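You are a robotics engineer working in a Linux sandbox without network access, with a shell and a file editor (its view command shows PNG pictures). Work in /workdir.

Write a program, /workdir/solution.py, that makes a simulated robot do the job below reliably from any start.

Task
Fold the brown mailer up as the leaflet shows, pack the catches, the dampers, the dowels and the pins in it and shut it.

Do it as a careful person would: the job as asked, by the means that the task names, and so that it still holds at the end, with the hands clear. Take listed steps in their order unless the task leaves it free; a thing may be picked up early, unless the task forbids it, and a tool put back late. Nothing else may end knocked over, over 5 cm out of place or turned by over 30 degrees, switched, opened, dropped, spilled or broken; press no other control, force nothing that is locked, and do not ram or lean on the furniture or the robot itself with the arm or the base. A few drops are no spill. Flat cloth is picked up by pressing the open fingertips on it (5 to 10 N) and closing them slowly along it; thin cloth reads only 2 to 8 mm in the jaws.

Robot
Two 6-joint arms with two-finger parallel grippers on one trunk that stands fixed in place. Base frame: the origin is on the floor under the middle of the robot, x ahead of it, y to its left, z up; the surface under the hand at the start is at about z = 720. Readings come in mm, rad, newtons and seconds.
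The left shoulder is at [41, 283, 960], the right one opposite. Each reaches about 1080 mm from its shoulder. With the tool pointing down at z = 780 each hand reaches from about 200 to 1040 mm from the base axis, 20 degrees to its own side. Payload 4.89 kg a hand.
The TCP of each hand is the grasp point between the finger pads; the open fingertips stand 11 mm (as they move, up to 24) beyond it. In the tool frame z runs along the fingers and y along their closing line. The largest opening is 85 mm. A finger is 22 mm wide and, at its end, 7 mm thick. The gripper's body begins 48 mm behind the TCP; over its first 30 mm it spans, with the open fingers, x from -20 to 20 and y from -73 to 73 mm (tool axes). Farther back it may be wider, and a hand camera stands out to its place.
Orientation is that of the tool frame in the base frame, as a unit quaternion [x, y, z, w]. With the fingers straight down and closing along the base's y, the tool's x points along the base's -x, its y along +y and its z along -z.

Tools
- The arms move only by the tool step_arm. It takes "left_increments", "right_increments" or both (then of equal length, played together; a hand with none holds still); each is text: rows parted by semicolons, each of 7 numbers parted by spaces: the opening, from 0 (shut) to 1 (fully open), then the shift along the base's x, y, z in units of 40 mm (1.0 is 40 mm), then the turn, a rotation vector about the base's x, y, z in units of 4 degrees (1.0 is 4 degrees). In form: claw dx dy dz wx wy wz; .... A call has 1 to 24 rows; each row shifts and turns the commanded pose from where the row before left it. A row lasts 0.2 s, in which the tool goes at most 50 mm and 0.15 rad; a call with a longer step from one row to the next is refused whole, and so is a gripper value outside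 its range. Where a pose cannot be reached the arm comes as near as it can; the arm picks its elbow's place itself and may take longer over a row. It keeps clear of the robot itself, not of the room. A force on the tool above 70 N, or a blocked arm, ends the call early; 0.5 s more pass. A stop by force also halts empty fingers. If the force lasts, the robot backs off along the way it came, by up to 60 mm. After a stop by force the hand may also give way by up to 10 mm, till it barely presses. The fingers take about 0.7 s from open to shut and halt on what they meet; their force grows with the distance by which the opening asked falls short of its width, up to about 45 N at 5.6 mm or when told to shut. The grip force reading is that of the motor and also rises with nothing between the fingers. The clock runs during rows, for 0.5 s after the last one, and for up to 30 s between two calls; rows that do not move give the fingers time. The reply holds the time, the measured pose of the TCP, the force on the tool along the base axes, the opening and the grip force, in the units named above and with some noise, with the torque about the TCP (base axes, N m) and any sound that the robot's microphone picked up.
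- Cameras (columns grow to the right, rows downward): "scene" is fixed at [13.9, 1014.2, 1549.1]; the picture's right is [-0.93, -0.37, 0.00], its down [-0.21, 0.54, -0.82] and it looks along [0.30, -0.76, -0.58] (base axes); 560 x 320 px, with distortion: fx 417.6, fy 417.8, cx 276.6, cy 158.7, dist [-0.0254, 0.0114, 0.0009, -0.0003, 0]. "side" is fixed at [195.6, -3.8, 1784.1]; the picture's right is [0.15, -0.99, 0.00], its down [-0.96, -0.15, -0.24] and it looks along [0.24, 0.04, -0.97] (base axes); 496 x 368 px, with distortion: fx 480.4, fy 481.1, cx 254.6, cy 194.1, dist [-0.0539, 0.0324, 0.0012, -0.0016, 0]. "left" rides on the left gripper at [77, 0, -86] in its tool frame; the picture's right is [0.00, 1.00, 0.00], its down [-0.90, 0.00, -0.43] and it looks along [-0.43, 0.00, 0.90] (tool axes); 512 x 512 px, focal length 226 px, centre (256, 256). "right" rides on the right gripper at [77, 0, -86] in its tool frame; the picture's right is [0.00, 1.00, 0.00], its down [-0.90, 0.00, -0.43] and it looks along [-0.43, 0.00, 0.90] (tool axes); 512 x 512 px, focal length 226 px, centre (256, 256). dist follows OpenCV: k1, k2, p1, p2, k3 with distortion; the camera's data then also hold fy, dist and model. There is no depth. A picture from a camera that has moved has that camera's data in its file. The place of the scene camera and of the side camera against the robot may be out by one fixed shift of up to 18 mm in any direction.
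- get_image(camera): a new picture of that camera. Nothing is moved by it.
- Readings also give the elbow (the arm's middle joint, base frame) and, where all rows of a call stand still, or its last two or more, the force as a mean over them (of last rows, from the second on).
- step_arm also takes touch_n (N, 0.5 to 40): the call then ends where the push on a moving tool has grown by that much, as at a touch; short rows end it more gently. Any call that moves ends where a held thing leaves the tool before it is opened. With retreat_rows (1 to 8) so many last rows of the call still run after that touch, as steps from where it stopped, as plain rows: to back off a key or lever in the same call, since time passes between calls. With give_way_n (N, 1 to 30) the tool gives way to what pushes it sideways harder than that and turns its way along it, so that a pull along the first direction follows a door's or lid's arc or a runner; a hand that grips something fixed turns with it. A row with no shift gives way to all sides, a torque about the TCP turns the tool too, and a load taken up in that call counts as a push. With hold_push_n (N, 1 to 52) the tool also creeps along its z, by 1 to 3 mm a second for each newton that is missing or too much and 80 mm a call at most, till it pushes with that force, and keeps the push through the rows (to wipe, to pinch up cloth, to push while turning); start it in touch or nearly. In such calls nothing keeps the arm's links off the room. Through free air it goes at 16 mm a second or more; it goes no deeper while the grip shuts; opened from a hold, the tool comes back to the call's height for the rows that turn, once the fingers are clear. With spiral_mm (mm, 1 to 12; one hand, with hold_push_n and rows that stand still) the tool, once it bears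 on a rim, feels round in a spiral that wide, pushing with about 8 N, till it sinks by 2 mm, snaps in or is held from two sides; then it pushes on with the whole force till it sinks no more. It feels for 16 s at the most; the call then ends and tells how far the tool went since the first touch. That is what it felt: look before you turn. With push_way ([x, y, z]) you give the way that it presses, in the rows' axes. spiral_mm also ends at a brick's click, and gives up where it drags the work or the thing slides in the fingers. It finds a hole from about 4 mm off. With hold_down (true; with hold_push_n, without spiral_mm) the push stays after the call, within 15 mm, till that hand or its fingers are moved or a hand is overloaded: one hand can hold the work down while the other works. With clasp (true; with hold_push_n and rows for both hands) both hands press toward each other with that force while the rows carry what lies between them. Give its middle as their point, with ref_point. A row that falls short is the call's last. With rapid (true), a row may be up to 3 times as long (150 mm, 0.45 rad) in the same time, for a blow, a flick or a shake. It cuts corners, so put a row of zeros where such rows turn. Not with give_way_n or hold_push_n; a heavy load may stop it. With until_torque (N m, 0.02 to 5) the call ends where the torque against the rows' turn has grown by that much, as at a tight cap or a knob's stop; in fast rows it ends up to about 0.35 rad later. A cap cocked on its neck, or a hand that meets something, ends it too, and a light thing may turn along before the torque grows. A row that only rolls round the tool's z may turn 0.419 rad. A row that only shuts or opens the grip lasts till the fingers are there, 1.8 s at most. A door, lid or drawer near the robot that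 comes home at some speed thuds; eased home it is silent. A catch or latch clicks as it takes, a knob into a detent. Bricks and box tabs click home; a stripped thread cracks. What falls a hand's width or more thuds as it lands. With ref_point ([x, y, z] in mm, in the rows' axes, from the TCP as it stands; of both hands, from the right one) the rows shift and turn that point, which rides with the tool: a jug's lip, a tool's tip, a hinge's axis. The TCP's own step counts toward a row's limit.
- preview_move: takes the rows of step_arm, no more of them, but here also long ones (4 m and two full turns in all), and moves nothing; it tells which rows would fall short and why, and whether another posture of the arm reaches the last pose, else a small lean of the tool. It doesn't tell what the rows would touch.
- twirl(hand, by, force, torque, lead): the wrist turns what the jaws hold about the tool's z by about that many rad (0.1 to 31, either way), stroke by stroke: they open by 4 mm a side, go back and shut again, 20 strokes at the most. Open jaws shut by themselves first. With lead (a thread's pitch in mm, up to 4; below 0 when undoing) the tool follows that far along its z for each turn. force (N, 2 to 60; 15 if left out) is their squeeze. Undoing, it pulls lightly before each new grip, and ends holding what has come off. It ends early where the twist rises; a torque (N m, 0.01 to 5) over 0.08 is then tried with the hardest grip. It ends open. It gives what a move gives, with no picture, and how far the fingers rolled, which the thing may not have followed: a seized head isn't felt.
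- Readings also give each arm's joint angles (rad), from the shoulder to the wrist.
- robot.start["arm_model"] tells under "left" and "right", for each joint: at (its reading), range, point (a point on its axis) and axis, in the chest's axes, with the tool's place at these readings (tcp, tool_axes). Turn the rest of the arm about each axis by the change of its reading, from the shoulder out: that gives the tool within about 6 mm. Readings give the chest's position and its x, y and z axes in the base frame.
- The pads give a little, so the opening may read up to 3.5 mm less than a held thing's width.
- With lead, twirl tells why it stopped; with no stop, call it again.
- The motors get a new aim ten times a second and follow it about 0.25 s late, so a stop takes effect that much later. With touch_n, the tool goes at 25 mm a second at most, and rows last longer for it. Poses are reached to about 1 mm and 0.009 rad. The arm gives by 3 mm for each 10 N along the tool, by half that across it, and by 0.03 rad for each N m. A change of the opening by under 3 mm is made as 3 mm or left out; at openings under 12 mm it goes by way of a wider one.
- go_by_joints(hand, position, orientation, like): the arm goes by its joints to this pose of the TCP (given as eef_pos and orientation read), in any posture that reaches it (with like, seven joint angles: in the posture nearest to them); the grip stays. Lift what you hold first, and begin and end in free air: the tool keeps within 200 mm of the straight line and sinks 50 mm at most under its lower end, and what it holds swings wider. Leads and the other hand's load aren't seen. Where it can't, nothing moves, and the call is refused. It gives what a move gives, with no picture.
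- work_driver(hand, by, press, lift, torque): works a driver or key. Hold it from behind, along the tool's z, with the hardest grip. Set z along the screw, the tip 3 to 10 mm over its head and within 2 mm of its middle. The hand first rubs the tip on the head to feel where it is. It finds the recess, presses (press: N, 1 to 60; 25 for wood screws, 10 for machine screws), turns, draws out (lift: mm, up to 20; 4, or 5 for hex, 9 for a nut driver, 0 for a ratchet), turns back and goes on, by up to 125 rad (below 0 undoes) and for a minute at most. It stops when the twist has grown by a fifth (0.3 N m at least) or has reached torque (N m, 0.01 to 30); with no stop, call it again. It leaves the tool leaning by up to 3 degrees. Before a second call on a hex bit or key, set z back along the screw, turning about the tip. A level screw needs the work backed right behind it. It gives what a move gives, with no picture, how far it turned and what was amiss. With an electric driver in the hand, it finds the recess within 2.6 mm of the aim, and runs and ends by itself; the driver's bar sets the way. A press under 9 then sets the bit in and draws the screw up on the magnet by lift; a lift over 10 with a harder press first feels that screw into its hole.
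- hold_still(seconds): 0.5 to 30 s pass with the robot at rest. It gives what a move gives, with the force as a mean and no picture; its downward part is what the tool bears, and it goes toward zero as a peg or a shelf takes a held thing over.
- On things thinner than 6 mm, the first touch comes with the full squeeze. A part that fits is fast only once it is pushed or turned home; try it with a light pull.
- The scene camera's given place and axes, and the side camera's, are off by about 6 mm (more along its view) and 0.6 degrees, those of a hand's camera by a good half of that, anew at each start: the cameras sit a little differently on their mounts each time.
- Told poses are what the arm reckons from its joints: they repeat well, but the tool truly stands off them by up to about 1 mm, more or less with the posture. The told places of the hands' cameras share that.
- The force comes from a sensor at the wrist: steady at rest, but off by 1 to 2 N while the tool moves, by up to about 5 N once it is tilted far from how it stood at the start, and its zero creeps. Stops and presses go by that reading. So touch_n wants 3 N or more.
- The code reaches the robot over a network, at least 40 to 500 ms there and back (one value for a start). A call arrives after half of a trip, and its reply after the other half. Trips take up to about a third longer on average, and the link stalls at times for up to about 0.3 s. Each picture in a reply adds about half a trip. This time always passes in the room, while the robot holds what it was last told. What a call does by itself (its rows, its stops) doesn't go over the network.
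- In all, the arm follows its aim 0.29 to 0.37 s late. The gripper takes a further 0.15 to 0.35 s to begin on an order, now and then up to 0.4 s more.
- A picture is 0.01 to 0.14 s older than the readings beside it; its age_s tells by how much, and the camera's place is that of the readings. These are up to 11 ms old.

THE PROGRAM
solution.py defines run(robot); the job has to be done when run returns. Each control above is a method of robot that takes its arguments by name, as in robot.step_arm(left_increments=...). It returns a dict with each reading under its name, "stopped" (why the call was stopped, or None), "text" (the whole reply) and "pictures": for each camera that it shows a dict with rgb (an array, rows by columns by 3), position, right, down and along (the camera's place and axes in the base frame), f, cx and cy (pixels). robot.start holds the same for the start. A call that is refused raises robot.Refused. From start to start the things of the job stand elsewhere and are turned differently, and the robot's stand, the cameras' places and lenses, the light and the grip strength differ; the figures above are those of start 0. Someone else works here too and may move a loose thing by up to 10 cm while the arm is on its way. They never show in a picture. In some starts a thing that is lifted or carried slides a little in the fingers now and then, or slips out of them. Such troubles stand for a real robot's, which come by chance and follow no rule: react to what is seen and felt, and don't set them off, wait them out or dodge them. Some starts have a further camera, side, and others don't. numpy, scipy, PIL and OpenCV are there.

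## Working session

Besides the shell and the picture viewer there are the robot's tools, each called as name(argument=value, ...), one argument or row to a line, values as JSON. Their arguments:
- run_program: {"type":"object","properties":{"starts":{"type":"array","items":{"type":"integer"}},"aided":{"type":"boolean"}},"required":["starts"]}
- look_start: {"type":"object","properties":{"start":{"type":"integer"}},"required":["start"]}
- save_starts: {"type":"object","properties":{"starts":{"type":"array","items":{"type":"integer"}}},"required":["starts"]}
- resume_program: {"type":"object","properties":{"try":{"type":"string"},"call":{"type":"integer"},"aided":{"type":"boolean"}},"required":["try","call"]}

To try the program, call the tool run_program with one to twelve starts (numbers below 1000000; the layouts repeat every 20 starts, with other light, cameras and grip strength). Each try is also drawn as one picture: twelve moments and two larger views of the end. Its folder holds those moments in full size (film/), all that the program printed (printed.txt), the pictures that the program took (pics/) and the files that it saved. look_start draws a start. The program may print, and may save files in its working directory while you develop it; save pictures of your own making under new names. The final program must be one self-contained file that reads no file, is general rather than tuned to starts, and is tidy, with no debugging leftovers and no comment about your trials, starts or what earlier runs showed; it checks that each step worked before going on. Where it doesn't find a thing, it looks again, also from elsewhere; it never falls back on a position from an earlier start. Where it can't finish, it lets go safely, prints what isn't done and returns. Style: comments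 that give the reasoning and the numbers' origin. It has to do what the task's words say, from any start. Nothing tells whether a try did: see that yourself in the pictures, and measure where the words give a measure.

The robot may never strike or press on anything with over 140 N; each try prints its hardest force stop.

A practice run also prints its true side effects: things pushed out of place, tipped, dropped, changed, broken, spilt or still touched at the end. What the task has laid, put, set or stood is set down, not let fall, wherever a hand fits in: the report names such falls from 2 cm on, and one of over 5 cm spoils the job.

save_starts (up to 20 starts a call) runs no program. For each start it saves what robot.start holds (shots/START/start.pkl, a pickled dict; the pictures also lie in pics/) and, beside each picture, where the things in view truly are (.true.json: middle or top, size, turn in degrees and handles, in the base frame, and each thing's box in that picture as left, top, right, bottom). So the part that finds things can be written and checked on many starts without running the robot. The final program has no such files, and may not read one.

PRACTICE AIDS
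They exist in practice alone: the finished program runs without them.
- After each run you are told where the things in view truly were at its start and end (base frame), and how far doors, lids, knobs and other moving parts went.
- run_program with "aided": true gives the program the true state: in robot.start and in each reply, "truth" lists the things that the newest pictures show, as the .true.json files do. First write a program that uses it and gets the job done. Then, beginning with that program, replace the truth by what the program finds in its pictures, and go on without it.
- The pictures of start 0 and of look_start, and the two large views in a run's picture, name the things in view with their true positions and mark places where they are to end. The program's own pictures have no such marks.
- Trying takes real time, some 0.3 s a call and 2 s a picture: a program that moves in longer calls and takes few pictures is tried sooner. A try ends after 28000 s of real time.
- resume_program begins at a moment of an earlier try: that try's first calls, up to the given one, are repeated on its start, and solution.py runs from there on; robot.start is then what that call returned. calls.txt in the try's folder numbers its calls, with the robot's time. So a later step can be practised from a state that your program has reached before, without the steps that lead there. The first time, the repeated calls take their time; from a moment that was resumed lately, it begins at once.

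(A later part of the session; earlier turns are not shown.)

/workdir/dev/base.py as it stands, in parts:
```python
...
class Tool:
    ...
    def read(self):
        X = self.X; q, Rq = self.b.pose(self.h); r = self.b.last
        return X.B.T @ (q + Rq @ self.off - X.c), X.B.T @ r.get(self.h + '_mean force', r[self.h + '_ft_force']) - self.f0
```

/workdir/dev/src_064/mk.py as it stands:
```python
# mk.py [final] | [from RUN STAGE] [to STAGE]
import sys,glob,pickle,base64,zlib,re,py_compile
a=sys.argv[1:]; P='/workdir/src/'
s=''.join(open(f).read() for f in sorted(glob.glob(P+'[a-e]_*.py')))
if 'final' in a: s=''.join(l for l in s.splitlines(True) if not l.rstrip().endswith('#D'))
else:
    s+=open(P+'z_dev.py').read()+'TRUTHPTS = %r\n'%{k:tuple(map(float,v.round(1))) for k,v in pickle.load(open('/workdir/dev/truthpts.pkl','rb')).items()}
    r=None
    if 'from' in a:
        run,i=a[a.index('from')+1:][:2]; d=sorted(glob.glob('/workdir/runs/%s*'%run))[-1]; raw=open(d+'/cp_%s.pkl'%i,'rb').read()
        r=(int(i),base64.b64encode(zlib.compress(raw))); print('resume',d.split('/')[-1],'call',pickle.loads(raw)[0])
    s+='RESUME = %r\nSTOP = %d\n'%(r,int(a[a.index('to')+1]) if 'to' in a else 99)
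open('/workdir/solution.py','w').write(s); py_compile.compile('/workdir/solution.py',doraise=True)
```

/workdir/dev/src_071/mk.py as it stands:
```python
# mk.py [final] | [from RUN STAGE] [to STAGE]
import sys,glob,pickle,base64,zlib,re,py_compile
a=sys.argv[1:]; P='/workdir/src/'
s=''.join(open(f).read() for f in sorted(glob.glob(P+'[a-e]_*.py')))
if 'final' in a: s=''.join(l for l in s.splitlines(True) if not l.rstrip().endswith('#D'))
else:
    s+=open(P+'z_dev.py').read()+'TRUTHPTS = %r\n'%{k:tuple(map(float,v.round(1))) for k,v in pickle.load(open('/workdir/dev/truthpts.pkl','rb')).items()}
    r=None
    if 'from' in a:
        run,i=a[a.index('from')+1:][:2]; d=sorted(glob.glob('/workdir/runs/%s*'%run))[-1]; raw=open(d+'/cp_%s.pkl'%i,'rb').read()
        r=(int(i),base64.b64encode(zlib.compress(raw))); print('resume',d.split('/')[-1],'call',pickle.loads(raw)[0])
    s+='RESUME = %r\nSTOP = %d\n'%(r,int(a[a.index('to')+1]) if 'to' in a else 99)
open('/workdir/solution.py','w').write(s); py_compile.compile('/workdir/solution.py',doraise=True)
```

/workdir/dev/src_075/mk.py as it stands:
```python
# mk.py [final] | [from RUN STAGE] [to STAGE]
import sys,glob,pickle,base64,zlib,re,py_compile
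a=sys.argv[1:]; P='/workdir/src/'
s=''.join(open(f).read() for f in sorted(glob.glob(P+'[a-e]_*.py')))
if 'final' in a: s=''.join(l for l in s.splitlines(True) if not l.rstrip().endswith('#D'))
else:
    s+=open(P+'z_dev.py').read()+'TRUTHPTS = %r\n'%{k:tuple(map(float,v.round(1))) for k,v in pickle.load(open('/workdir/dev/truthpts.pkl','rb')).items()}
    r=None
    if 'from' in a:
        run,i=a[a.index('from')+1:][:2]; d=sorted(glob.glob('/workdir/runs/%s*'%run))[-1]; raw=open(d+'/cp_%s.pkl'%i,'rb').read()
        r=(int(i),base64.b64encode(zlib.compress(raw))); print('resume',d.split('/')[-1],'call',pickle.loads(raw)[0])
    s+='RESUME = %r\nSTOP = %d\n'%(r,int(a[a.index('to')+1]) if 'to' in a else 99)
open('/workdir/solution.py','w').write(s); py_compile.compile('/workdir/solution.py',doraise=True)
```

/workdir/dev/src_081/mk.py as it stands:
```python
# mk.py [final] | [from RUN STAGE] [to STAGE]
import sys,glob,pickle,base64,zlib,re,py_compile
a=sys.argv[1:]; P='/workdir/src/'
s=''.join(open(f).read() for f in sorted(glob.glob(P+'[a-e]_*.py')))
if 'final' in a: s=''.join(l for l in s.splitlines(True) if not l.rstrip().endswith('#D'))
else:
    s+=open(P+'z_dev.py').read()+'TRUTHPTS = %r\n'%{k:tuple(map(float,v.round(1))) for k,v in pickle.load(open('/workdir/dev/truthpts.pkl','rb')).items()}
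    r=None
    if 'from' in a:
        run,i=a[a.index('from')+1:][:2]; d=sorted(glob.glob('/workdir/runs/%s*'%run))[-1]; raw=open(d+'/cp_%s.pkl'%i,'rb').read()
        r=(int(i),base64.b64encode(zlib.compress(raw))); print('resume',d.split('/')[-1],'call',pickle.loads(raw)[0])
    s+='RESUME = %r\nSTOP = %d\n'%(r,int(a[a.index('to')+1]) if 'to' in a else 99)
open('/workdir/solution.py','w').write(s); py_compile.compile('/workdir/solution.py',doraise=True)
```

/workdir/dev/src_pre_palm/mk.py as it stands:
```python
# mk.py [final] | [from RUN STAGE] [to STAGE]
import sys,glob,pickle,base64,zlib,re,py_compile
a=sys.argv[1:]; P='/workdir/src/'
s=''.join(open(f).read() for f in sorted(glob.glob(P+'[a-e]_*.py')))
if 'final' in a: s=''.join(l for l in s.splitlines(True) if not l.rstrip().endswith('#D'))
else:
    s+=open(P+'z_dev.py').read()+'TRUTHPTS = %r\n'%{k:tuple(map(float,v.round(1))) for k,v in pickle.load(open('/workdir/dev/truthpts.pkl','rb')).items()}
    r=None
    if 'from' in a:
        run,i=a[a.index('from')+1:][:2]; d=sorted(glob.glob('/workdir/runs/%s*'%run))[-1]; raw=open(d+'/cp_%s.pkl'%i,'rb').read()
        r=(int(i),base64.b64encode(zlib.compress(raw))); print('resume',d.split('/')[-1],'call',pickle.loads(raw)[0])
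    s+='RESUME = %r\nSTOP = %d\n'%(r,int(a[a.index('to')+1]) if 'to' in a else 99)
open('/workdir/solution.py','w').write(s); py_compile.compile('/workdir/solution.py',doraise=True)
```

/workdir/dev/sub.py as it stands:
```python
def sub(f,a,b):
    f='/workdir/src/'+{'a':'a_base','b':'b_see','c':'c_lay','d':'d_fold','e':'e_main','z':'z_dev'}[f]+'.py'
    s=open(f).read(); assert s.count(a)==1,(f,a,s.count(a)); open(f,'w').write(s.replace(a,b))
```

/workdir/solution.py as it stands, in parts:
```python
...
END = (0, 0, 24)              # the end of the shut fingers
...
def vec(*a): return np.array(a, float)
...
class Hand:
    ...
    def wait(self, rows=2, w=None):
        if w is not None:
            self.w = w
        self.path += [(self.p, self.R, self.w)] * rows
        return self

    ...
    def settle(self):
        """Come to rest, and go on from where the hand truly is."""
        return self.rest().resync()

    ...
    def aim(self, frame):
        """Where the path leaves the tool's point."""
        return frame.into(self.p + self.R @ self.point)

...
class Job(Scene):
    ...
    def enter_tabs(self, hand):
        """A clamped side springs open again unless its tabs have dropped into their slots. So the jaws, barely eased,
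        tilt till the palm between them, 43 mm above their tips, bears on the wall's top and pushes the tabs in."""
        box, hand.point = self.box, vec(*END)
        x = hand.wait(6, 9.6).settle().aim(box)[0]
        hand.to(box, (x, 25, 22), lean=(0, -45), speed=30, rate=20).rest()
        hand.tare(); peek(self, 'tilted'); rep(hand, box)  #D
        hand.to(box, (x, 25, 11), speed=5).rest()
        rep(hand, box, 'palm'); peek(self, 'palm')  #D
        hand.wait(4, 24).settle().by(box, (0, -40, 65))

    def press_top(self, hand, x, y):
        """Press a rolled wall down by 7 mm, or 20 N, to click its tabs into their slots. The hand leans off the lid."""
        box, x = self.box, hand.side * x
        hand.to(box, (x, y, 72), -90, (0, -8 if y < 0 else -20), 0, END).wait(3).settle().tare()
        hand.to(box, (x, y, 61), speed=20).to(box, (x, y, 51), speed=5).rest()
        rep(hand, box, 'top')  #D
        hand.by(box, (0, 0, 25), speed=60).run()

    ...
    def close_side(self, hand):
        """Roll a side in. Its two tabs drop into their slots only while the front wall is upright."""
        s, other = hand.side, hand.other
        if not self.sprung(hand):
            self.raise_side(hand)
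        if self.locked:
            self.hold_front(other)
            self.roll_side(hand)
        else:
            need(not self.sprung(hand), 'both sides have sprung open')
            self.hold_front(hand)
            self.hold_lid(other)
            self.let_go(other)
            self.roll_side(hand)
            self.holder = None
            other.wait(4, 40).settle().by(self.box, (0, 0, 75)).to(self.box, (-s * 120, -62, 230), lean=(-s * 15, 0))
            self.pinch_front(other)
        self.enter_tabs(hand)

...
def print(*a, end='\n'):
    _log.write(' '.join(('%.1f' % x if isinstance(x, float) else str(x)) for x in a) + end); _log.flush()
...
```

```bash
cd /workdir; cat src/c_lay.py
```

```text
# ---------------------------------------------------------------- the scene, and laying the blank ready

HULL = flat(cv2.convexHull(np.vstack(MAILER.outlines(dict(x=0, y=0, yaw=0)))[:, :2].astype('f4'))[:, 0])
HUB = vec(0, 45, 0)           # the middle of the smallest circle round the blank
WALL = 58                     # the height of the finished walls
PLACE = dict(x=8, y=8, yaw=4)  # how far the mailer is expected to have crept between two looks


def distances(places, outlines):
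    """How far each place lies outside the nearest of these outlines."""
    outlines = [outline[:, :2].astype('f4') for outline in outlines]
    return vec(*(min(-cv2.pointPolygonTest(outline, (x, y), True) for outline in outlines) for x, y in places))


class Scene:
    """What is known of the table, the mailer and the cartons."""

    def __init__(self, robot):
        self.rig = Rig(robot)
        self.left, self.right = self.hands = self.rig.hands
        self.cartons = make_cartons()
        self.state = self.table = self.bench = self.stand = self.holder = None
        self.failed = []          # the cages with which the blank's last slides have broken off

    @property
    def box(self): return Frame.of(self.state)

    @property
    def stands(self): return bool(self.state) and self.state.get('back', 0) > 50

    @staticmethod
    def rise(hand, speed=220):
        """Go straight up, over everything: the upright lid is 215 high, and the leaflet 265."""
        hand.point = vec(*END)
        return hand.by(BASE, (0, 0, max(0, 290 - hand.aim(BASE)[2])), speed=speed)

    def overlook(self, x, y, turn, lean=0, z=320):
        """Pictures from high above, with the cameras turned outward by this much."""
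        for hand in self.hands:
            s = hand.side
            self.rise(hand).to(BASE, (x, -s * y, z), 180 + s * turn, (0, -s * lean), 85, END, 220).wait()
        self.rig.run()
        return self.rig.shoot()

    def survey(self):
        """Find everything. The blank also serves to calibrate the cameras, seen with them turned three ways."""
        shots = []
        for x, y in ((0, 0), (-60, 90), (70, -40)):
            shots += self.overlook(450 + x, 220 + y, 0) + self.overlook(560 + x, 190 + y, -90, 20, 300)
            shots += self.overlook(640 + x, 220 + y, 90)
            state = search_mailer(shots[-6:], dict(x=540, y=0, yaw=0), 260, 180)
            self.state, tally = fit(MAILER, state, PLACE, shots, [s.card for s in shots], (12, 7, 4, 3, 3), calibrate=1)
            self.table = Table(shots)
            missing = [c.name for c in self.cartons if not c.find(shots, self.table.places(6))]
            missing += ['mailer'] * (agreement(tally) < .7) + ['leaflet'] * (not self.table.found)
            trace(self, 'survey', tally, shots); print(self.left.mount, self.right.mount, self.table.front, self.table.left, self.table.right, vec(*self.table.dbg[1].values()), missing)  #D
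            if not missing:
                return self.choose_bench()
        raise Snag('cannot find the ' + ', '.join(missing))

    def choose_bench(self):
        """The blank is folded between the arms, lid away from the robot, its front edge 25 mm onto the table.

        Low, leaning hands clear the chest from x = 275 on (the floor's middle at 384), and easily from 470 on."""
        nearest = max(self.table.front + 134, 384)

        def cost(place):
            x, y = place
            gap = self.table.gap(Frame(x, y, -90).out(HULL)).min()
            return 5 * max(0, 16 - gap) + .1 * abs(y) + .3 * abs(x - max(nearest, 470))

        x, y = min(lattice(nearest, nearest + 50, -80, 80, 5), key=cost)
        # With its walls up the mailer needs less room, and stands as near to the easy distance as the table allows.
        self.bench, self.stand = Frame(x, y, -90), Frame(max(self.table.front + 85, 470), 0, -90)
        print('bench', x, y, self.table.gap(self.bench.out(HULL)).min())  #D

    def review(self):
        """Find the flat blank and the cartons anew: any of them may have been moved."""
        shots = []
        for x, y, turn in ((190, 250, 90), (130, 220, 0), (330, 330, 90)):
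            shots += self.overlook(max(self.table.front + x, 450), y, turn)
            state = search_mailer(shots, self.state, 140, 60)
            state, tally = fit(MAILER, state, PLACE, shots, [s.card for s in shots])
            missing = [c.name for c in self.cartons if not c.find(shots, self.table.places(6))]
            trace(self, 'review', tally, shots, state)  #D
            if agreement(tally) > .7:
                self.state = state
                if not missing:
                    return
        raise Snag('cannot find the ' + ', '.join(missing or ['mailer']))

    # ------------------------------------------------------------ cartons

    def hand_for(self, place): return self.left if place[1] > self.bench.origin[1] else self.right

    @staticmethod
    def hand_balls(frame, lean, place):
        """Middles and radii that cover the open hand at a carton, leaning toward its camera."""
        R = frame.R @ attitude(-90, 0, -lean)
        return [np.array(part) for part in zip(*balls(sum(hand_rods(85), []), frame.out(place) - 16 * R[:, 2], R))]

    def clears_mailer(self, hand_balls):
        """The standing mailer counts as two blocks: the tray, and the lid with its wings and some room behind."""
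        middles, radii = hand_balls
        points = self.box.into(middles)
        return not self.stands or all(
            (np.linalg.norm(points - np.clip(points, low, high), axis=1) > radii).all()
            for low, high in (((-102, -58, 0), (102, 58, 60)), ((-137, 48, 55), (137, 90, 220))))

    def fits(self, hand, frame, lean, place=(0, 0, 8)):
        """Can the open hand stand at a carton like this, clear of the leaflet, the mailer and the robot itself?"""
        middles, radii = hand_balls = self.hand_balls(frame, lean, place)
        return (hand.can_reach(frame.out(place), frame.R @ attitude(-90, 0, -lean))
                and (self.table.gap(middles) > radii).all() and self.clears_mailer(hand_balls))

    @staticmethod
    def grip_frame(carton):
        """The carton's frame, turned so that a hand with spin -90 has its camera on the robot's side."""
        return Frame(carton.state['x'], carton.state['y'], 180 + carton.state['yaw'] % 180)

    def base_at(self, carton):
        """What a carton at its place would lie on: the table, the mailer's floor or the top of a side wall."""
        x, y, _ = np.abs(self.box.into(carton.frame.origin))
        return 0 if not self.stands or x > 104 or y > 56 else BOARD if x < 85 else WALL

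    def hover(self, carton):
        """Bring a hand's camera straight above a carton, where its coloured sides don't show."""
        frame, box = self.grip_frame(carton), self.box
        # The camera stands 77 mm beside the tool's axis and 110 mm back, so a lean of 15 degrees moves it by 30.
        if self.base_at(carton):
            hand = min(self.hands, key=lambda hand: math.hypot(*hand.aim(box)[:2]))
            place = box.into(frame.origin)[0] - hand.side * 77, -30, 130
            return self.travel(hand, box, place, -90 + 90 * hand.side, (0, 0), 0).settle()
        hand = self.hand_for(frame.origin)
        views = [(y, z, lean) for z in (130, 250)
                 for y, lean in ((77, 0), (47, -15), (17, -30), (107, 15), (30, 0), (30, 15), (0, 25), (-30, 15))]
        y, z, lean = next(((y, z, lean) for y, z, lean in views if self.fits(hand, frame, lean, (0, y, z))), views[-1])
        return self.travel(hand, frame, (0, y, z), -90, (0, -lean), 85).settle()

    def spot(self, carton):
        """Look at a carton, and from farther off if it has gone, till it is seen lying where it was thought to be."""
        def seen(shots, places, base=0):
            # The labels of cartons that are packed already must not be taken for this one's.
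            outside = places[(np.abs(self.box.into(flat(places))[:, :2]) > (110, 70)).any(1) | (not self.stands)]
            return not base and carton.find(shots, outside) or carton.find_by_colour(shots, places, self.state, base)

        places = self.table.places(5)
        places = places[self.table.gap(flat(places) + BASE.origin) > 0]
        for _ in range(5):
            before, base, hand = carton.frame.origin, self.base_at(carton), self.hover(carton)
            if not seen(self.rig.shoot(hand), places[np.linalg.norm(places - before[:2], axis=1) < 160], base):
                x = max(self.table.front + 150, 450)
                need(any(seen(self.overlook(x, y, turn), places) for y, turn in ((300, 90), (330, 0), (180, 0))),
                     'cannot find the ' + carton.name)
            elif math.dist(before, carton.frame.origin) < 20 and base == self.base_at(carton):
                trace_carton(self, carton)  #D
                return hand
            trace_carton(self, carton, 'rough')  #D
        raise Snag('the %s will not lie still' % carton.name)

    def travel(self, hand, frame, place, spin, lean, w, point=END):
        """Go to a place; over everything, unless it is near."""
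        hand.point = vec(*END)
        here, there = hand.aim(BASE), BASE.into(frame.out(place))
        if math.dist(here[:2], there[:2]) > 130:
            self.rise(hand)
            R = frame.R @ attitude(spin, *lean)
            top = next((z for z in range(290, 150, -20) if hand.can_reach(frame.out((*place[:2], z)), R)), 150)
            hand.to(frame, (*place[:2], top), spin, lean, w, speed=220)
        return hand.to(frame, place, spin, lean, w, point)

    def take(self, hand, carton, lean):
        """Grip a carton by its ends, and lift it over the others. Where it could meet something, the hand feels."""
        frame, z = self.grip_frame(carton), carton.grip
        above, w = (max(z + 20, WALL + 12), carton.span + 10) if carton.base else (z + 20, min(carton.span + 20, 85))
        hand.to(frame, (0, 0, above + 32), -90, (0, -lean), w, (0, 0, reach(carton.span)))
        hand.to(frame, (0, 0, above), speed=80).settle()
        hand.to(frame, (0, 0, z), speed=15).wait().run(touch_n=8)
        if hand.at(frame)[2] < z + 2:
            # 6 mm short of the width gives the full squeeze.
            hand.wait(5, carton.span - 7).run()
            print('grip', carton.name, hand.width, hand.squeeze)  #D
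            hand.loaded = self.holds(hand, carton)
            if hand.loaded:
                hand.to(frame, (0, 0, z + 28), speed=60)
                return True
            hand.wait(4, w).settle()
        hand.to(frame, (0, 0, above + 72))
        return False

    @staticmethod
    def holds(hand, carton):
        """The pads give, so the opening may read up to 3.5 mm less than the carton's length."""
        return abs(hand.width - carton.span) < 3.6

    def carry(self, hand, carton):
        """Run the path with a carton in the hand, and tell whether it is still there. A lost one is expected below."""
        try:
            hand.wait().run(carrying=True)
        except Snag:
            if self.holds(hand, carton) and 'left the tool' not in str(self.rig.last['stopped']):
                raise
        carton.state = Frame(*hand.at(BASE)[:2], hand.angles[0] + 90).state
        hand.loaded = self.holds(hand, carton)
        if not hand.loaded:
            hand.by(BASE, (0, 0, 70)).run()
        return hand.loaded

    @staticmethod
    def set_down(hand, opening, newtons=6):
        """Run the last, slow part of a carton's way down till it touches, and let go."""
        hand.wait().run(touch_n=newtons)
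        hand.loaded = False
        return hand.wait(4, min(opening, 85)).settle()

    def keep_free(self, path):
        """Outlines that the blank sweeps on its way, and those in which the hands work low or round the upright lid."""
        outlines = [frame.out(HULL) for frame in path]
        # The blank goes 74 mm toward the robot while its back wall is folded.
        outlines += [self.bench.out(HULL), self.bench.out(HULL - (0, 74, 0)), self.stand.out(HULL)]
        beside = rectangle(-340, 340, -70, 40)
        behind = [(-255, 0), (255, 0), (255, 110), (190, 175), (-190, 175), (-255, 110)]
        return outlines + [self.stand.out(flat(beside)), self.stand.out(flat(behind))]

    def in_the_way(self, carton, outlines):
        """Does it lie in one of these outlines, or where the leaning hand couldn't take it for packing?"""
        frame = self.grip_frame(carton)
        # No carton reaches farther than 40 mm from its middle.
        return (distances([frame.origin[:2]], outlines)[0] < 50
                or not self.fits(self.hand_for(frame.origin), frame, 15))

    def park(self, carton, outlines):
        """Set a carton down on the nearest free place from which it can be packed."""
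        hand = self.spot(carton)
        start = self.grip_frame(carton)
        lean = next((lean for lean in (0, 15, -15, -30) if self.fits(hand, start, lean)), 0)
        places = self.table.places(20, 75)
        for other in self.cartons:
            if other is not carton:
                places = places[np.linalg.norm(places - other.frame.origin[:2], axis=1) > 110]
        places = sorted(places[distances(places, outlines) > 65], key=lambda place: math.dist(place, start.origin[:2]))
        goals = (Frame(x, y, -90) for x, y in places if self.hand_for((x, y)) is hand)
        goal = next((goal for goal in goals if self.table.gap(np.linspace(start.origin, goal.origin, 9)[2:]).min() > 70
                     and all(self.fits(hand, goal, angle) for angle in (lean, 20))), None)
        need(goal, 'no free place for the ' + carton.name)
        print('park', carton.name, start.origin[:2], goal.origin[:2], lean)  #D
        if self.take(hand, carton, lean) and self.carry(hand.to(goal, (0, 0, 36), -90, (0, -lean)), carton):
            hand.to(goal, (0, 0, 18), speed=40).run(carrying=True)
            self.set_down(hand.to(goal, (0, 0, 7.5), speed=10), carton.length + 16).by(BASE, (0, 0, 80))

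    # ------------------------------------------------------------ sliding the blank

    def route(self, turn):
        """Frames that take the blank to the bench, drawn toward the robot wherever the leaflet is in the way."""
        start, goal = self.box, self.bench
        shift = goal.out(HUB) - start.out(HUB)
        n = math.ceil(max(abs(turn) / 3, np.linalg.norm(shift) / 10))
        gap = min(14, *(self.table.gap(frame.out(HULL)).min() - 1 for frame in (start, goal)))

        def frame(k, pull):
            yaw = start.yaw + turn * k / n
            return Frame(*(start.out(HUB) + shift * k / n - turn_z(yaw) @ HUB)[:2] - (pull, 0), yaw)

        pulls = [next(pull for pull in range(0, 400, 2) if self.table.gap(frame(k, pull).out(HULL)).min() >= gap)
                 for k in range(n + 1)]
        return [frame(k, pull) for k, pull in enumerate(pulls)]

    @staticmethod
    def nook(hand, cage, play, z=0):
        """The arguments of Hand.to that stand one finger in the corner between an ear and a side.

        The hands take opposite corners. A finger's sloping back would ride up on the board, so its pad faces the side,
        and a lean lifts the other finger."""
        (u, v), spin, w = -hand.side * vec(*cage[:2]), cage[2], 50
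        place = u * (144.5 + 11 + play), v * (55.5 + BALL + play), BALL + z
        return place, spin, (0, 8 * v), w, (0, -v * cos(spin) * (w / 2 + BALL), reach(w) - BALL)

    def stroke(self, path, cage):
        """The part of the path that the hands can do in this cage, without crossing or turning right round."""
        spin = (cage[2] + path[0].yaw) % 360 - 180
        for k, frame in enumerate(path):
            nooks = [self.nook(hand, cage, 7) for hand in self.hands]
            left, right = tips = [frame.out(nook[0]) for nook in nooks]
            reached = all(hand.can_reach(tip, frame.R @ attitude(cage[2], *nook[2]))
                          for hand, tip, nook in zip(self.hands, tips, nooks))
            if not reached or left[1] - right[1] < 100 or abs(spin + frame.yaw - path[0].yaw) > 135:
                return path[:k]
        return path

    def best_cage(self, path):
        """The cage that gets farthest and has not just failed. Of equals, that whose pads push along with the turn."""
        def merit(cage):
            steps = len(self.stroke(path, cage))
            return steps > 1, -self.failed.count(cage), steps, -cage[0] * cage[1] * (path[-1].yaw - path[0].yaw)

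        return max(((u, v, spin) for u in (1, -1) for v in (1, -1) for spin in (0, 180)), key=merit)

    def plan_slide(self):
        """Shift and turn at once. If the turn would take a corner out of reach, the blank first comes nearer."""
        routes = self.route(wrap(self.bench.yaw - self.box.yaw)), self.route(0)
        return max(routes, key=lambda path: len(self.stroke(path, self.best_cage(path))) > 1)

    def slide(self, path):
        """Cage the blank between two fingertips, with play so that it isn't squeezed, and move it along."""
        cage = self.best_cage(path)
        path = self.stroke(path, cage)
        self.failed.append(cage)
        print('stroke', cage, len(path), path and vec(*path[-1].origin[:2], path[-1].yaw))  #D
        need(len(path) > 1, 'cannot get at the blank')

        def both(frame, play, heights, **how):
            for hand, z in zip(self.hands, heights):
                hand.to(frame, *self.nook(hand, cage, play, z), **how)

        start = path[0]
        for hand in self.hands:
            self.travel(hand, start, *self.nook(hand, cage, 7, 70)).wait()
        self.rig.run()
        shots = self.rig.shoot()
        state, tally = fit(MAILER, self.state, PLACE, shots, [s.card for s in shots], calibrate=.3)
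        trace(self, 'cage', tally, shots, state)  #D
        if agreement(tally) < .6 or math.dist(Frame.of(state).origin, start.origin) > 8:
            return
        # Feel for the table, unless the finger is beyond its edge: a tip 2 mm too high would pass over the board.
        start = Frame.of(state)
        for z, speed in ((20, 80), (5, 25), (-2, 5)):
            both(start, 7, (z, z), speed=speed)
        self.left.wait(), self.right.rest()
        heights = [max(hand.at(start)[2] - BALL, -.5) for hand in self.hands]
        print('table', vec(*heights)); self.left.tare(); self.right.tare()  #D
        if max(heights) < 2:
            both(start, 7, heights, steps=1)
            both(start, 1.5, heights, steps=2)
            for before, frame in zip(path, path[1:]):
                both(frame, 1.5, heights, steps=math.ceil(math.dist(before.origin, frame.origin) / 14))
            self.left.wait(); self.right.rest(); rep(self.left, frame); rep(self.right, frame)  #D
            both(path[-1], 6, heights, steps=3)
            self.state.update(path[-1].state)
        for hand in self.hands:
            hand.by(BASE, (0, 0, 40), speed=80)
        self.rig.run()

    def lay_out(self):
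        """Bring the blank to the bench, and first the cartons out of its way."""
        for _ in range(12):                                   # a half turn takes several strokes
            ready = math.dist(self.box.origin, self.bench.origin) < 8 and abs(wrap(self.box.yaw + 90)) < 4
            path = [self.box] if ready else self.plan_slide()
            outlines = self.keep_free(path)
            blocking = [carton for carton in self.cartons if self.in_the_way(carton, outlines)]
            if ready and not blocking:
                return
            # The farthest goes first, and so leaves the nearer places to the others.
            for carton in sorted(blocking, key=lambda carton: -abs(carton.state['y'])):
                self.park(carton, outlines)
            if not blocking:
                self.slide(path)
                self.failed.clear()
            self.review()
        raise Snag('the blank does not come to its place')
```

```bash
cd /workdir; cat src/b_see.py
```

```text
# ---------------------------------------------------------------- what the things look like

class Shape:
    """Flat panels joined by hinges. A state is a dict: x, y, yaw and the fold angle of any panel, in degrees."""

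    def __init__(self, panels, height, thickness):
        # panels: name -> (parent, a point of the hinge, the way from the hinge into the panel, anticlockwise outline)
        self.panels, self.height, self.thickness = panels, height, thickness
        rim, face = [], []
        for i, (_, _, _, outline) in enumerate(panels.values()):
            outline = np.array(outline, float)
            for a, b in zip(outline, np.roll(outline, -1, 0)):
                length = np.linalg.norm(b - a)
                n = int(length // 6)
                rim += [(i, *(a + (b - a) * (k + .5) / n), *(b - a) / length) for k in range(n)]
            low, high = outline.min(0), outline.max(0)
            face += [(i, x, y) for x in np.arange(low[0] + 6, high[0], 18) for y in np.arange(low[1] + 6, high[1], 18)
                     if cv2.pointPolygonTest(outline.astype('f4'), (x, y), True) > 2]
        rim, face = np.array(rim), np.array(face)
        self.rim_panel, self.face_panel = rim[:, 0].astype(int), face[:, 0].astype(int)
        self.rim, self.along, self.face = flat(rim[:, 1:3]), flat(rim[:, 3:]), flat(face[:, 1:])

    def frames(self, state):
        """For each panel the rotation and shift from the flat blank into the base frame."""
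        found = {None: (turn_z(state['yaw']), vec(state['x'], state['y'], TABLE + self.height))}
        for name, (parent, hinge, (u, v), _) in self.panels.items():
            R, t = found[parent]
            angle = state.get(name, 0)
            if angle:
                K = np.array([(0, 0, -u), (0, 0, -v), (u, v, 0)])
                turned = R @ (np.eye(3) + sin(angle) * K + (1 - cos(angle)) * K @ K)
                R, t = turned, t + (R - turned)[:, :2] @ hinge
            found[name] = R, t
        return [np.array(part) for part in zip(*(found[name] for name in self.panels))]

    def place(self, state, panel, points):
        R, t = self.frames(state)
        return np.einsum('nij,nj->ni', R[panel], points) + t[panel]

    def outlines(self, state):
        return [flat(outline) @ R.T + t for R, t, (_, _, _, outline) in zip(*self.frames(state), self.panels.values())]


def flat(points): return np.pad(np.asarray(points, float), ((0, 0), (0, 1)))
def rectangle(x0, x1, y0, y1): return [(x0, y0), (x1, y0), (x1, y1), (x0, y1)]


def mirror(outline, sx, sy=1):
    return [(sx * x, sy * y) for x, y in outline][::sx * sy]


def mailer_panels():
    """The blank, measured in close pictures. Its origin is the middle of the floor, y runs toward the lid."""
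    flap = [(82.5, 213.6), (82.5, 242), (79.6, 252), (72.5, 259.8), (61.5, 263.7)]
    notch = [(-10.5 * cos(a), -109.3 + 10.5 * sin(a)) for a in range(0, 181, 30)]
    panels = {'floor': (None, (0, 0), (0, 0), rectangle(-98, 98, -54, 54)),
              'front': ('floor', (0, -54), (0, -1), notch + [(95, -109.3), (95, -54), (-95, -54), (-95, -109.3)]),
              'back': ('floor', (0, 54), (0, 1), rectangle(-95, 95, 54, 109)),
              'lid': ('back', (0, 109), (0, 1), rectangle(-87, 87, 109, 213.6)),
              'flap': ('lid', (0, 213.6), (0, 1), flap + mirror(flap, -1))}
    ear = [(95, 57), (144.5, 57), (144.5, 92), (119.7, 105.9), (95, 107.6)]
    wing = [(87, 111.5), (100.8, 116.2), (112.9, 126.4), (125.5, 143.6), (132.9, 157.3), (132.9, 192.5), (87, 208.1)]
    inner = [(213, 19), (215.4, 21), (215.4, 36), (213, 38), (213, 48.8), (160, 51.8)]
    for s in (-1, 1):
        for name, parent, hinge, outline in (
                ('front ear', 'front', 95, mirror(ear, 1, -1)),
                ('back ear', 'back', 95, ear),
                ('outer', 'floor', 98, rectangle(98, 153.3, -55.5, 55.5)),
                ('top', ('outer', s), 153.3, rectangle(153.3, 160, -52, 52)),
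                ('inner', ('top', s), 160, mirror(inner, 1, -1) + inner),
                ('wing', 'lid', 87, wing)):
            panels[name, s] = parent, (s * hinge, 0), (s, 0), mirror(outline, s)
    return panels


MAILER = Shape(mailer_panels(), BOARD / 2, BOARD)
# Colours as (log red/green, log green/blue) after the grey table is made neutral.
BROWN = vec(.22, .31)


# ---------------------------------------------------------------- pictures

class Shot:
    """A picture of a hand's camera, with the robot's own parts masked out."""

    def __init__(self, hand, picture):
        self.hand, self.position = hand, vec(*picture['position'])
        self.axes = np.array([picture['right'], picture['down'], picture['along']], float)
        self.f, self.centre = picture['f'], vec(picture['cx'], picture['cy']) - .5
        rgb = cv2.GaussianBlur(picture['rgb'].astype('f4'), (0, 0), .6) + 2
        self.size = rgb.shape[1::-1]
        self.seen = ~self.robot_mask()
        if hand.grey is None:
            # This stretch is table wherever the robot stands. The blank covers a third of it at most, and is redder.
            pixels, seen = self.sample(rgb, self.project(flat(lattice(480, 760, -450, 450, 8)) + (0, 0, TABLE)))
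            pixels = pixels[seen]
            warmth = pixels[:, 0] / pixels[:, 2]
            hand.grey = np.median(pixels[warmth < 1.25 * np.percentile(warmth, 20)], 0)
        r, g, b = cv2.split(np.log(rgb / hand.grey))
        self.colour, self.light = np.dstack([r - g, g - b]), np.minimum(np.minimum(r, g), b)
        self.card = self.tinted(BROWN)
        self.rgb = picture['rgb']  #D

    def robot_mask(self):
        """The pixels that may show this hand's fingers, or the other hand and its forearm."""
        u, v = np.meshgrid(np.arange(1.5, self.size[0], 4), np.arange(1.5, self.size[1], 4))
        rays = np.dstack([(u - self.centre[0]) / self.f, (v - self.centre[1]) / self.f, np.ones_like(u)]) @ self.axes
        rays /= np.linalg.norm(rays, axis=2, keepdims=True)
        mask = np.zeros(u.shape, bool)
        hand, other = self.hand, self.hand.other
        p, R = other.pose()
        forearm = (0, 0, -310), (hand.rig.last[other.name + '_elbow'] - p) @ R, 110
        parts = balls(hand_rods(hand.width)[0], *hand.pose()) + balls(sum(hand_rods(other.width), [forearm]), p, R)
        for middle, radius in parts:
            d = middle - self.position
            mask |= rays @ d > math.sqrt(max(d @ d - radius ** 2, 1))
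        return cv2.resize(mask.astype('u1'), self.size, interpolation=cv2.INTER_NEAREST) > 0

    def tinted(self, colour):
        """0 for grey, 1 for this colour, and 0 again for other hues or a far stronger tint."""
        strength = self.colour @ colour / (colour @ colour)
        astray = np.abs(self.colour @ (-colour[1], colour[0])) / (colour @ colour)
        return (np.clip(strength, 0, 1) * np.clip(4 - 5 * astray, 0, 1) * np.clip(5 - 2 * strength, 0, 1)).astype('f4')

    def hued(self, colour, mailer):
        """1 where the hue is clearly this colour's; that of the board is 62 degrees at most.

        In the mailer the light is dim and brown, and a printed stripe keeps only a quarter of its tint."""
        inside = self.silhouette(MAILER, mailer)
        a, b = cv2.split(cv2.GaussianBlur(self.colour, (0, 0), .8) - inside[..., None] * BROWN / 2)
        hue, tint = np.degrees(np.arctan2(b, a)), np.hypot(a, b)
        astray = np.abs(wrap(hue - math.degrees(math.atan2(colour[1], colour[0]))))
        vivid = (tint > (.5 - .3 * inside) * np.linalg.norm(colour)) & (tint + self.light > -1.2)      # not deep shadow
        return cv2.GaussianBlur((vivid & (astray < np.minimum(30, np.abs(hue - 62)))).astype('f4'), (0, 0), 1)

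    def project(self, points):
        mount = self.hand.mount
        d = ((points - self.position) @ self.axes.T - mount[:3]) @ cv2.Rodrigues(np.radians(mount[3:]))[0]
        return self.centre + self.f * d[..., :2] / np.maximum(d[..., 2:], 1)

    def silhouette(self, shape, state):
        covered = np.zeros(self.size[::-1], 'f4')
        for outline in shape.outlines(state):
            cv2.fillPoly(covered, [np.round(16 * np.clip(self.project(outline), -3000, 3000)).astype('i4')], 1, shift=4)
        return covered

    def sample(self, image, pixels):
        """The image at these pixels, and whether each of them is in free view."""
        rows = pixels.reshape(-1, pixels.shape[-2], 2).astype('f4')
        values = cv2.remap(image, rows, None, cv2.INTER_LINEAR)
        seen = cv2.remap(self.seen.astype('u1'), rows, None, cv2.INTER_NEAREST) > 0
        return values.reshape(pixels.shape[:-1] + image.shape[2:]), seen.reshape(pixels.shape[:-1])


def match_edges(shape, state, shot, image, span):
    """Follow the shape's silhouette and look, up to span pixels to either side, for where the image falls from 1 to 0.

    Gives for each silhouette point in view its index, its place on the panel, its normal in the picture,
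    the edge's place along that normal and whether an edge is there at all."""
    half, index = vec(0, 0, shape.thickness / 2), shape.rim_panel
    upper, lower, ahead = (shot.project(shape.place(state, index, shape.rim + d))
                           for d in (half, -half, half + shape.along))
    normal = (ahead - upper)[:, ::-1] * (1, -1)
    normal /= np.linalg.norm(normal, axis=1, keepdims=True) + 1e-9
    # Either face of the board may form the silhouette, and to either side when a panel is seen edge on.
    k = np.tile(np.arange(len(index)), 2)
    normal = np.vstack([normal, -normal])
    face = np.where(((upper - lower)[k] * normal).sum(1) >= 0, 1, -1)[:, None]
    start = np.where(face > 0, upper[k], lower[k])
    hidden, seen = shot.sample(shot.silhouette(shape, state), start[:, None] + vec(2, 4, -2)[:, None] * normal[:, None])
    keep = seen.all(1) & (hidden[:, :2].max(1) < .1)
    if not keep.any():
        return None
    k, normal, face, start = k[keep], normal[keep], face[keep], start[keep]
    offsets = np.arange(-span - 2.5, span + 2.6, .5)
    profile, seen = shot.sample(image, start[:, None] + offsets[:, None] * normal[:, None])
    windows = np.lib.stride_tricks.sliding_window_view
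    fall = windows(profile, 11, 1) @ vec(1, 1, 1, 1, 1, 0, -1, -1, -1, -1, -1) / 5 * windows(seen, 11, 1).all(2)
    best = np.argmax(fall - .25 * np.abs(offsets[5:-5]) / span, 1)
    around = windows(profile, 11, 1)[np.arange(len(k)), best]
    inside, outside = around[:, :2].mean(1), around[:, -2:].mean(1)
    # The area under the fall places it to a fraction of a pixel.
    share = np.clip((around - outside[:, None]) / np.maximum(inside - outside, .1)[:, None], 0, 1)
    edge = offsets[5:-5][best] + .5 * (share.sum(1) - 5.5)
    found = (fall[np.arange(len(k)), best] > .35) & (outside < .5)
    return k, shape.rim[k] + face * half, normal, (start * normal).sum(1) + edge, found


def fit(shape, state, slack, shots, images, spans=(12, 7, 4, 3), calibrate=0):
    """Move the shape till its silhouette lies on the pictures' edges; slack gives the spread expected of each entry.

    The cameras' errors on their mounts are found too if calibrate, the share of them still in doubt, is not 0.
    Returns the state and, for each panel, how many silhouette points are in view and how many lie on an edge."""
    names = list(slack)
    hands = list(dict.fromkeys(shot.hand for shot in shots)) if calibrate else []
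    values = prior = np.concatenate([[state.get(n, 0) for n in names]] + [hand.mount for hand in hands])
    # The mounts are off by about 4 mm and 0.4 degrees.
    spread = vec(*slack.values(), *np.tile(calibrate * vec(4, 4, 4, .4, .4, .4), len(hands)))

    def adopt(values):
        for hand, mount in zip(hands, values[len(names):].reshape(-1, 6)):
            hand.mount = mount
        return {**state, **dict(zip(names, values))}

    def misses(values):
        now = adopt(values)
        return np.concatenate([(shot.project(shape.place(now, shape.rim_panel[k], points)) * normal).sum(1) - edge
                               for shot, (k, points, normal, edge, _) in matches])

    for span in spans:
        matches = [(shot, match_edges(shape, adopt(values), shot, image, span)) for shot, image in zip(shots, images)]
        matches = [(shot, match) for shot, match in matches if match]
        if not matches:
            return state, {name: (0, 0) for name in shape.panels}
        found = np.concatenate([match[4] for _, match in matches])
        miss = misses(values)
        slopes = np.column_stack([(misses(values + step) - miss) / .02 for step in .02 * np.eye(len(values))])
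        change = np.zeros(len(values))
        for _ in range(8):
            # Neighbouring points err together, so each counts as good to 1.5 px only. Stray ones fade out.
            weight = found / (1 + ((miss + slopes @ change) / (span / 4)) ** 2) ** 2 / 1.5 ** 2
            change = -np.linalg.solve(slopes.T * weight @ slopes + np.diag(spread ** -2),
                                      slopes.T * weight @ miss + (values - prior) / spread ** 2)
        values = values + change
    on_edge = found & (np.abs(misses(values)) < 2)
    panel = np.concatenate([shape.rim_panel[match[0]] for _, match in matches])
    return adopt(values), {name: ((panel == i).sum(), on_edge[panel == i].sum()) for i, name in enumerate(shape.panels)}


def agreement(tally, names=None):
    """The share of the silhouette that the pictures bear out; a few points alone prove little."""
    seen, on_edge = np.sum([tally[name] for name in names or tally], 0)
    return float(on_edge / (seen + 2))


def search(points, worth, poses):
    """The pose (x, y, yaw) at which the points score best. worth(world points) gives each point's score."""
    best = -np.inf, None
    for yaw in poses[2]:
        shifts = np.stack(np.meshgrid(poses[0], poses[1], [TABLE]), -1).reshape(-1, 1, 3)
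        score = worth(points @ turn_z(yaw).T + shifts).mean(1)
        k = score.argmax()
        best = max(best, (score[k], dict(x=shifts[k, 0, 0], y=shifts[k, 0, 1], yaw=yaw)), key=lambda b: b[0])
    return best


def around(middle, span, step): return middle + np.arange(-span, span + step / 2, step)


def search_mailer(shots, state, span, turn):
    """Where the mailer, folded as in state, covers most brown: first coarsely, then finely."""
    points = MAILER.place({**state, 'x': 0, 'y': 0, 'yaw': 0}, MAILER.face_panel, MAILER.face) - (0, 0, TABLE)

    def worth(world):
        return merged(shots, [shot.card for shot in shots], world, .5)

    for span, step, turn, turn_step, every in ((span, 20, turn, 10, 2), (20, 4, 8, 2, 1)):
        poses = around(state['x'], span, step), around(state['y'], span, step), around(state['yaw'], turn, turn_step)
        state = {**state, **search(points[::every], worth, poses)[1]}
    return state


def scan_fold(shots, state, name, angles):
    """The angle of one crease at which the mailer's silhouette takes in most brown and least else."""
    gains = [(shot.card - .5) * shot.seen for shot in shots]

    def worth(angle):
        # Where the pictures can't tell, the expected angle stays: each degree from it costs a pixel.
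        return sum((shot.silhouette(MAILER, {**state, name: angle}) * gain).sum()
                   for shot, gain in zip(shots, gains)) - .5 * abs(angle - state.get(name, 0))

    return max(angles, key=worth)


def lid_angle(shots, state):
    """A lid that is nearly shut is lost in the tray's silhouette. At its true angle, two cameras agree on its print."""
    points = flat(lattice(-70, 70, 120, 200, 1)) - (0, 0, BOARD / 2)
    panel = np.full(len(points), list(MAILER.panels).index('lid'))

    def likeness(angle):
        world = MAILER.place({**state, 'lid': angle}, panel, points)
        return np.corrcoef([shot.sample(shot.light, shot.project(world))[0] for shot in shots])[0, 1]

    return max(np.arange(60.5, 96), key=likeness)


class Carton:
    """A coloured carton. Its top bears a white label, which leaves a coloured stripe along one long side."""
    HEIGHT, STRIPE = 18, .28

    def __init__(self, name, length, width, colour, slot):
        self.name, self.length, self.width, self.colour, self.slot = name, length, width, vec(*colour), slot
        x, y, border = length / 2, width / 2, width * (.5 - self.STRIPE)
        self.label = Shape({'label': (None, (0, 0), (0, 0), rectangle(-x, x, -y, border))}, self.HEIGHT, 0)
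        row = np.linspace(4 - x, x - 4, 7)
        # 21 points on the label, 7 on the stripe, 13 beside the label and 7 on the table there.
        across = 3 - y, -2, border - 3, (y + border) / 2, -4 - y
        self.probes = vec(*[(u, v, self.HEIGHT) for v in across for u in row],
                          *[(s * (x + 4), v, self.HEIGHT) for s in (-1, 1) for v in (4 - y, -2, border - 3)],
                          *[(u, -4 - y, 0) for u in row])
        # How it lies: its place, the length of the face that is up, its height, and the height on which it stands.
        self.state, self.span, self.height, self.base = None, length, self.HEIGHT, 0
        self.tries = 0            # at gripping it inside the mailer

    @property
    def frame(self): return Frame.of(self.state)

    @property
    def top(self): return self.base + self.height

    @property
    def grip(self):
        """The height for the fingertips: 10 mm down its sides, but in the mailer with the knuckles over the walls."""
        return max(self.top - 10, 13.5 if self.base else 0)

    def find(self, shots, grid):
        """Look for the carton among these places (x, y) of the table, by its label."""
        tints = [shot.tinted(self.colour) for shot in shots]
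        tops = flat(grid) + (0, 0, TABLE + self.HEIGHT)
        strength = merged(shots, [cv2.GaussianBlur(np.maximum(2 * t - 1, 0), (0, 0), 3) for t in tints], tops[None])[0]
        for _ in range(3):
            k = strength.argmax()
            if strength[k] > .05 and self.examine(shots, tints, tops[k]):
                return True
            strength[np.linalg.norm(tops - tops[k], axis=1) < 45] = 0
        return False

    def examine(self, shots, tints, top):
        """Is there a white label of this carton's size, with the stripe next to it, near this coloured place?"""
        patch = top + flat(lattice(-60, 60, -60, 60, 4))
        views = []
        for shot, tint in zip(shots, tints):
            light, seen = shot.sample(shot.light, shot.project(patch))
            if seen.mean() > .5:
                # The label is an eighth of the patch, and what lies round it more than half.
                low, high = np.percentile(light[seen], (50, 95))
                views.append((shot, tint, np.clip((shot.light - low) / max(high - low, .2), 0, 1).astype('f4')))
        if not views:
            return False
        shots, tints, whites = zip(*views)

        def worth(world):
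            white = 2 * merged(shots, whites, world, .5) - 1
            tint = np.minimum(3 * merged(shots, tints, world, 1 / 3) - 1, 1)      # white print thins the colour
            # A coloured side may pass for the stripe, but it can't cover both probes beyond the label's other edge.
            beyond = np.minimum(tint[:, 28:35], tint[:, 41:])
            return np.hstack([white[:, :21], 2 * tint[:, 21:28], -white[:, 28:41], -beyond])

        probes = self.probes
        state = search(probes, worth, (around(top[0], 36, 4), around(top[1], 36, 4), around(0, 180, 10)))[1]
        state, tally = fit(self.label, state, dict(x=5, y=5, yaw=8), shots, whites, (5, 3, 3))
        # The same label would fit a carton turned half round; now that it's placed well, let the stripe decide.
        x, y, _ = Frame.of(state).out((0, -self.STRIPE * self.width, 0))
        score, state = max(search(probes, worth, ([state['x']], [state['y']], [state['yaw']])),
                           search(probes, worth, ([x], [y], [state['yaw'] + 180])), key=lambda found: found[0])
        self.quality = score, agreement(tally)  #D
        if score > .45 and agreement(tally) > .45:
            self.state, self.span, self.height, self.base = state, self.length, self.HEIGHT, 0
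            return True
        return False

    def find_by_colour(self, shots, grid, mailer, base=0):
        """Find it where the label won't do: in the mailer's dim, brown light, or after a tumble.

        Seen from above, the size of its coloured patch tells which face is up. base is the height on which it lies."""
        masks = [shot.hued(self.colour, mailer) for shot in shots]
        tops = flat(grid) + (0, 0, TABLE + base + self.HEIGHT)
        x, y, _ = tops[merged(shots, [cv2.GaussianBlur(mask, (0, 0), 6) for mask in masks], tops[None])[0].argmax()]
        inner, row = lattice(-3, 3, -1, 1, 1) / (3, 1), np.linspace(-.8, .8, 5)
        outer = vec(*[(u, s) for u in row for s in (-1, 1)], *[(s, v) for v in row for s in (-1, 1)])

        def contrast(world):
            values = merged(shots, masks, world, .3)
            return values[:, :len(inner)].mean(1) - values[:, len(inner):].mean(1)

        def worth(world):
            # Print may blot out half of the stripe; of equal matches the one nearest to the expected place then wins.
            off = np.linalg.norm((world.mean(1) - self.frame.origin)[:, :2], axis=1)
            return (contrast(world) - .006 * np.minimum(off, 30))[:, None]

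        def match(span, breadth, height):
            half = vec(span, breadth) / 2
            probes = flat(np.vstack([inner * (half - 2), outer * (half + 3)])) + (0, 0, base + height)
            at = search(probes, worth, (around(x, 42, 3), around(y, 42, 3), range(0, 180, 10)))[1]
            at = search(probes, worth, (around(at['x'], 4, 1), around(at['y'], 4, 1), around(at['yaw'], 8, 2)))[1]
            return contrast(Frame.of(at).out(probes)[None])[0], at

        length, width, height = self.length, self.width, self.HEIGHT
        faces = ((length, self.STRIPE * width, height), (length, width, height),      # upright, upside down
                 (length, height, width), (width, height, length))                    # on a side, on an end
        scores, states = zip(*(match(*face) for face in faces))
        # With a coloured side showing next to it the stripe looks broader, so it gets the benefit of the doubt.
        k = np.argmax(scores + vec(.15, 0, 0, 0))
        self.quality = scores[k], -k; self.scores = vec(*scores)  #D
        if scores[k] < .4:
            return False
        (self.span, _, self.height), self.base, frame = faces[k], base, Frame.of(states[k])

        def likelihood(middle):
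            # The label is the bright side of the stripe. If a neighbour makes both bright, the expected side wins.
            label = middle + flat(inner * (20, 8)) @ frame.R.T + (0, 0, self.top)
            light = merged(shots, [shot.light for shot in shots], label)
            return light.mean() - .02 * math.dist(middle, self.frame.origin)

        shift = (1 - self.STRIPE) / 2 * width * (k == 0)
        self.state = Frame(*max(frame.out([(0, -shift, 0), (0, shift, 0)]), key=likelihood)[:2], frame.yaw).state
        return True


def lattice(x0, x1, y0, y1, step):
    xs, ys = np.arange(x0, x1 + 1, step), np.arange(y0, y1 + 1, step)
    return np.stack(np.meshgrid(xs, ys, indexing='ij'), -1).reshape(-1, 2)


def merged(shots, images, world, unseen=0):
    """The mean over the shots that see each point."""
    samples = [shot.sample(image, shot.project(world)) for shot, image in zip(shots, images)]
    count = sum(seen.astype(int) for _, seen in samples)
    return np.where(count, sum(value * seen for value, seen in samples) / np.maximum(count, 1), unseen)


class Table:
    """The table's front and side edges and the leaflet's foot, from a view of the table top from above."""

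    def __init__(self, shots):
        xs, ys = np.arange(150, 1150, 3.), np.arange(-750, 750, 3.)
        world = np.stack(np.meshgrid(xs, ys, [TABLE], indexing='ij'), -1)[:, :, 0]
        views = [shot.sample(shot.light, shot.project(world)) for shot in shots]
        light = np.ma.array([v for v, _ in views], mask=[~seen for _, seen in views])

        def first_line(places, steps):
            # An edge shows in the same place all along its length; the median passes over things and specks.
            strength = np.ma.median(np.abs(np.ma.mean(steps, 0)), 1).filled(0)
            strong = strength > max(.035, 4 * np.median(strength[:15]))
            return places[strong.argmax()] if strong.any() else places[-1]

        near = np.flatnonzero(xs < 650)[:0:-1]
        self.front = first_line(xs[near], (light[:, near + 1] - light[:, near - 1])[:, :, np.abs(ys) < 500])
        band = light[:, (xs > self.front + 20) & (xs < self.front + 350)].swapaxes(1, 2)
        outward = np.flatnonzero(ys > 400)[:-1], np.flatnonzero(ys < -400)[:0:-1]
        self.left, self.right = (first_line(ys[k], band[:, k + 1] - band[:, k - 1]) for k in outward)

        # The leaflet leans back on its white lower border: a line with white just behind it and none just before.
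        whites = [np.clip((shot.light - .2) / .3, 0, 1).astype('f4') for shot in shots]
        probes = vec(*[(u, v, 0) for u in (6, -6) for v in np.linspace(-200, 200, 14)],
                     *[(6, v, 0) for v in (-240, -222, 222, 240)])
        signs = np.repeat((1, -1, -1), (14, 14, 4))

        def worth(world): return signs * (2 * merged(shots, whites, world, .5) - 1)

        foot = search(probes, worth, (around(self.front + 450, 170, 7), around(0, 300, 50), around(0, 24, 3)))[1]
        poses = around(foot['x'], 16, 2), around(foot['y'], 60, 10), around(foot['yaw'], 3, 1)
        score, foot = search(probes, worth, poses)
        self.leaflet, self.found = Frame.of(foot), bool(score > .45 and self.front > 160)
        self.dbg = score, foot  #D

    def gap(self, points):
        """How far each point is from the leaflet and from what lies behind it."""
        x, y, z = np.moveaxis(self.leaflet.into(points), -1, 0)
        # It is 420 wide (its ends are known to about 20), and goes back by 0.5 for each mm of height.
        x, y = (.5 * z - x) * np.where(z > 5, .9, 1), np.abs(y) - 230
        return np.minimum(np.maximum(x, y), 0) + np.hypot(np.maximum(x, 0), np.maximum(y, 0))

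    def places(self, step, margin=0):
        return lattice(self.front + margin, self.front + 600, self.right + margin, self.left - margin, step)


def make_cartons():
    """In the order of packing: name, length, width, colour (green, blue, red, yellow) and slot in the mailer.

    The slots leave 5 mm or more between the cartons, and 15 mm or more for the wings and the flap to come down."""
    return [Carton('catches', 66, 38, (-.56, .54), (-35, -18)), Carton('dampers', 70, 36, (-.42, -.51), (-33, 24)),
            Carton('dowels', 56, 38, (1.04, .13), (40, -18)), Carton('pins', 52, 36, (.21, 1.1), (42, 24))]
```

```bash
cd /workdir; python3 - <<'EOF'
exec(open('/workdir/dev/sub.py').read())
sub('d','''        """A clamped side springs open again unless its tabs have dropped into their slots. So the jaws, barely eased,
        tilt till the palm between them, 43 mm above their tips, bears on the wall's top and pushes the tabs in."""
        box, hand.point = self.box, vec(*END)
        x = hand.wait(6, 9.6).settle().aim(box)[0]
''','''        """A clamped side springs open again unless its tabs are in their slots. So the jaws stay round it and tilt,
        till the palm between them, then 43 mm above their tips, bears on the wall's top with 10 to 15 N."""
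        box, hand.point = self.box, vec(*END)
        x = hand.wait(6, 9.6).settle().aim(box)[0]            # loose enough to slide, tight enough to guide the tabs
''')
sub('d','''or 20 N, to click its tabs into their slots. The hand leans off the lid."""''','''or 20 N, to seat its tabs in their slots. The hand leans off the lid."""''')
sub('d','''        """Roll a side in. Its two tabs drop into their slots only while the front wall is upright."""''','''        """Roll a side in. Its two tabs enter their slots only while the front wall is upright."""''')
EOF
python3 src/mk.py final; cp solution.py dev/final_123.py; rm -rf dev/src_123; cp -r src dev/src_123; wc -l solution.py; awk 'length>120' solution.py | wc -l; grep -nE "#D|peek|rep\(|trace|dbg|quality" solution.py; python3 - <<'EOF'
import ast,re,collections
s=open('/workdir/solution.py').read(); t=ast.parse(s)
names=[n.name for n in ast.walk(t) if isinstance(n,(ast.FunctionDef,ast.ClassDef))]+[x.id for n in t.body if isinstance(n,ast.Assign) for x in ast.walk(n.targets[0]) if isinstance(x,ast.Name)]
print([n for n in names if len(re.findall(r'\b%s\b'%n,s))<2])
EOF
python3 -m pyflakes solution.py 2>&1 | head
```

```text
1722 solution.py
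0
[]
python3.13: No module named pyflakes
```

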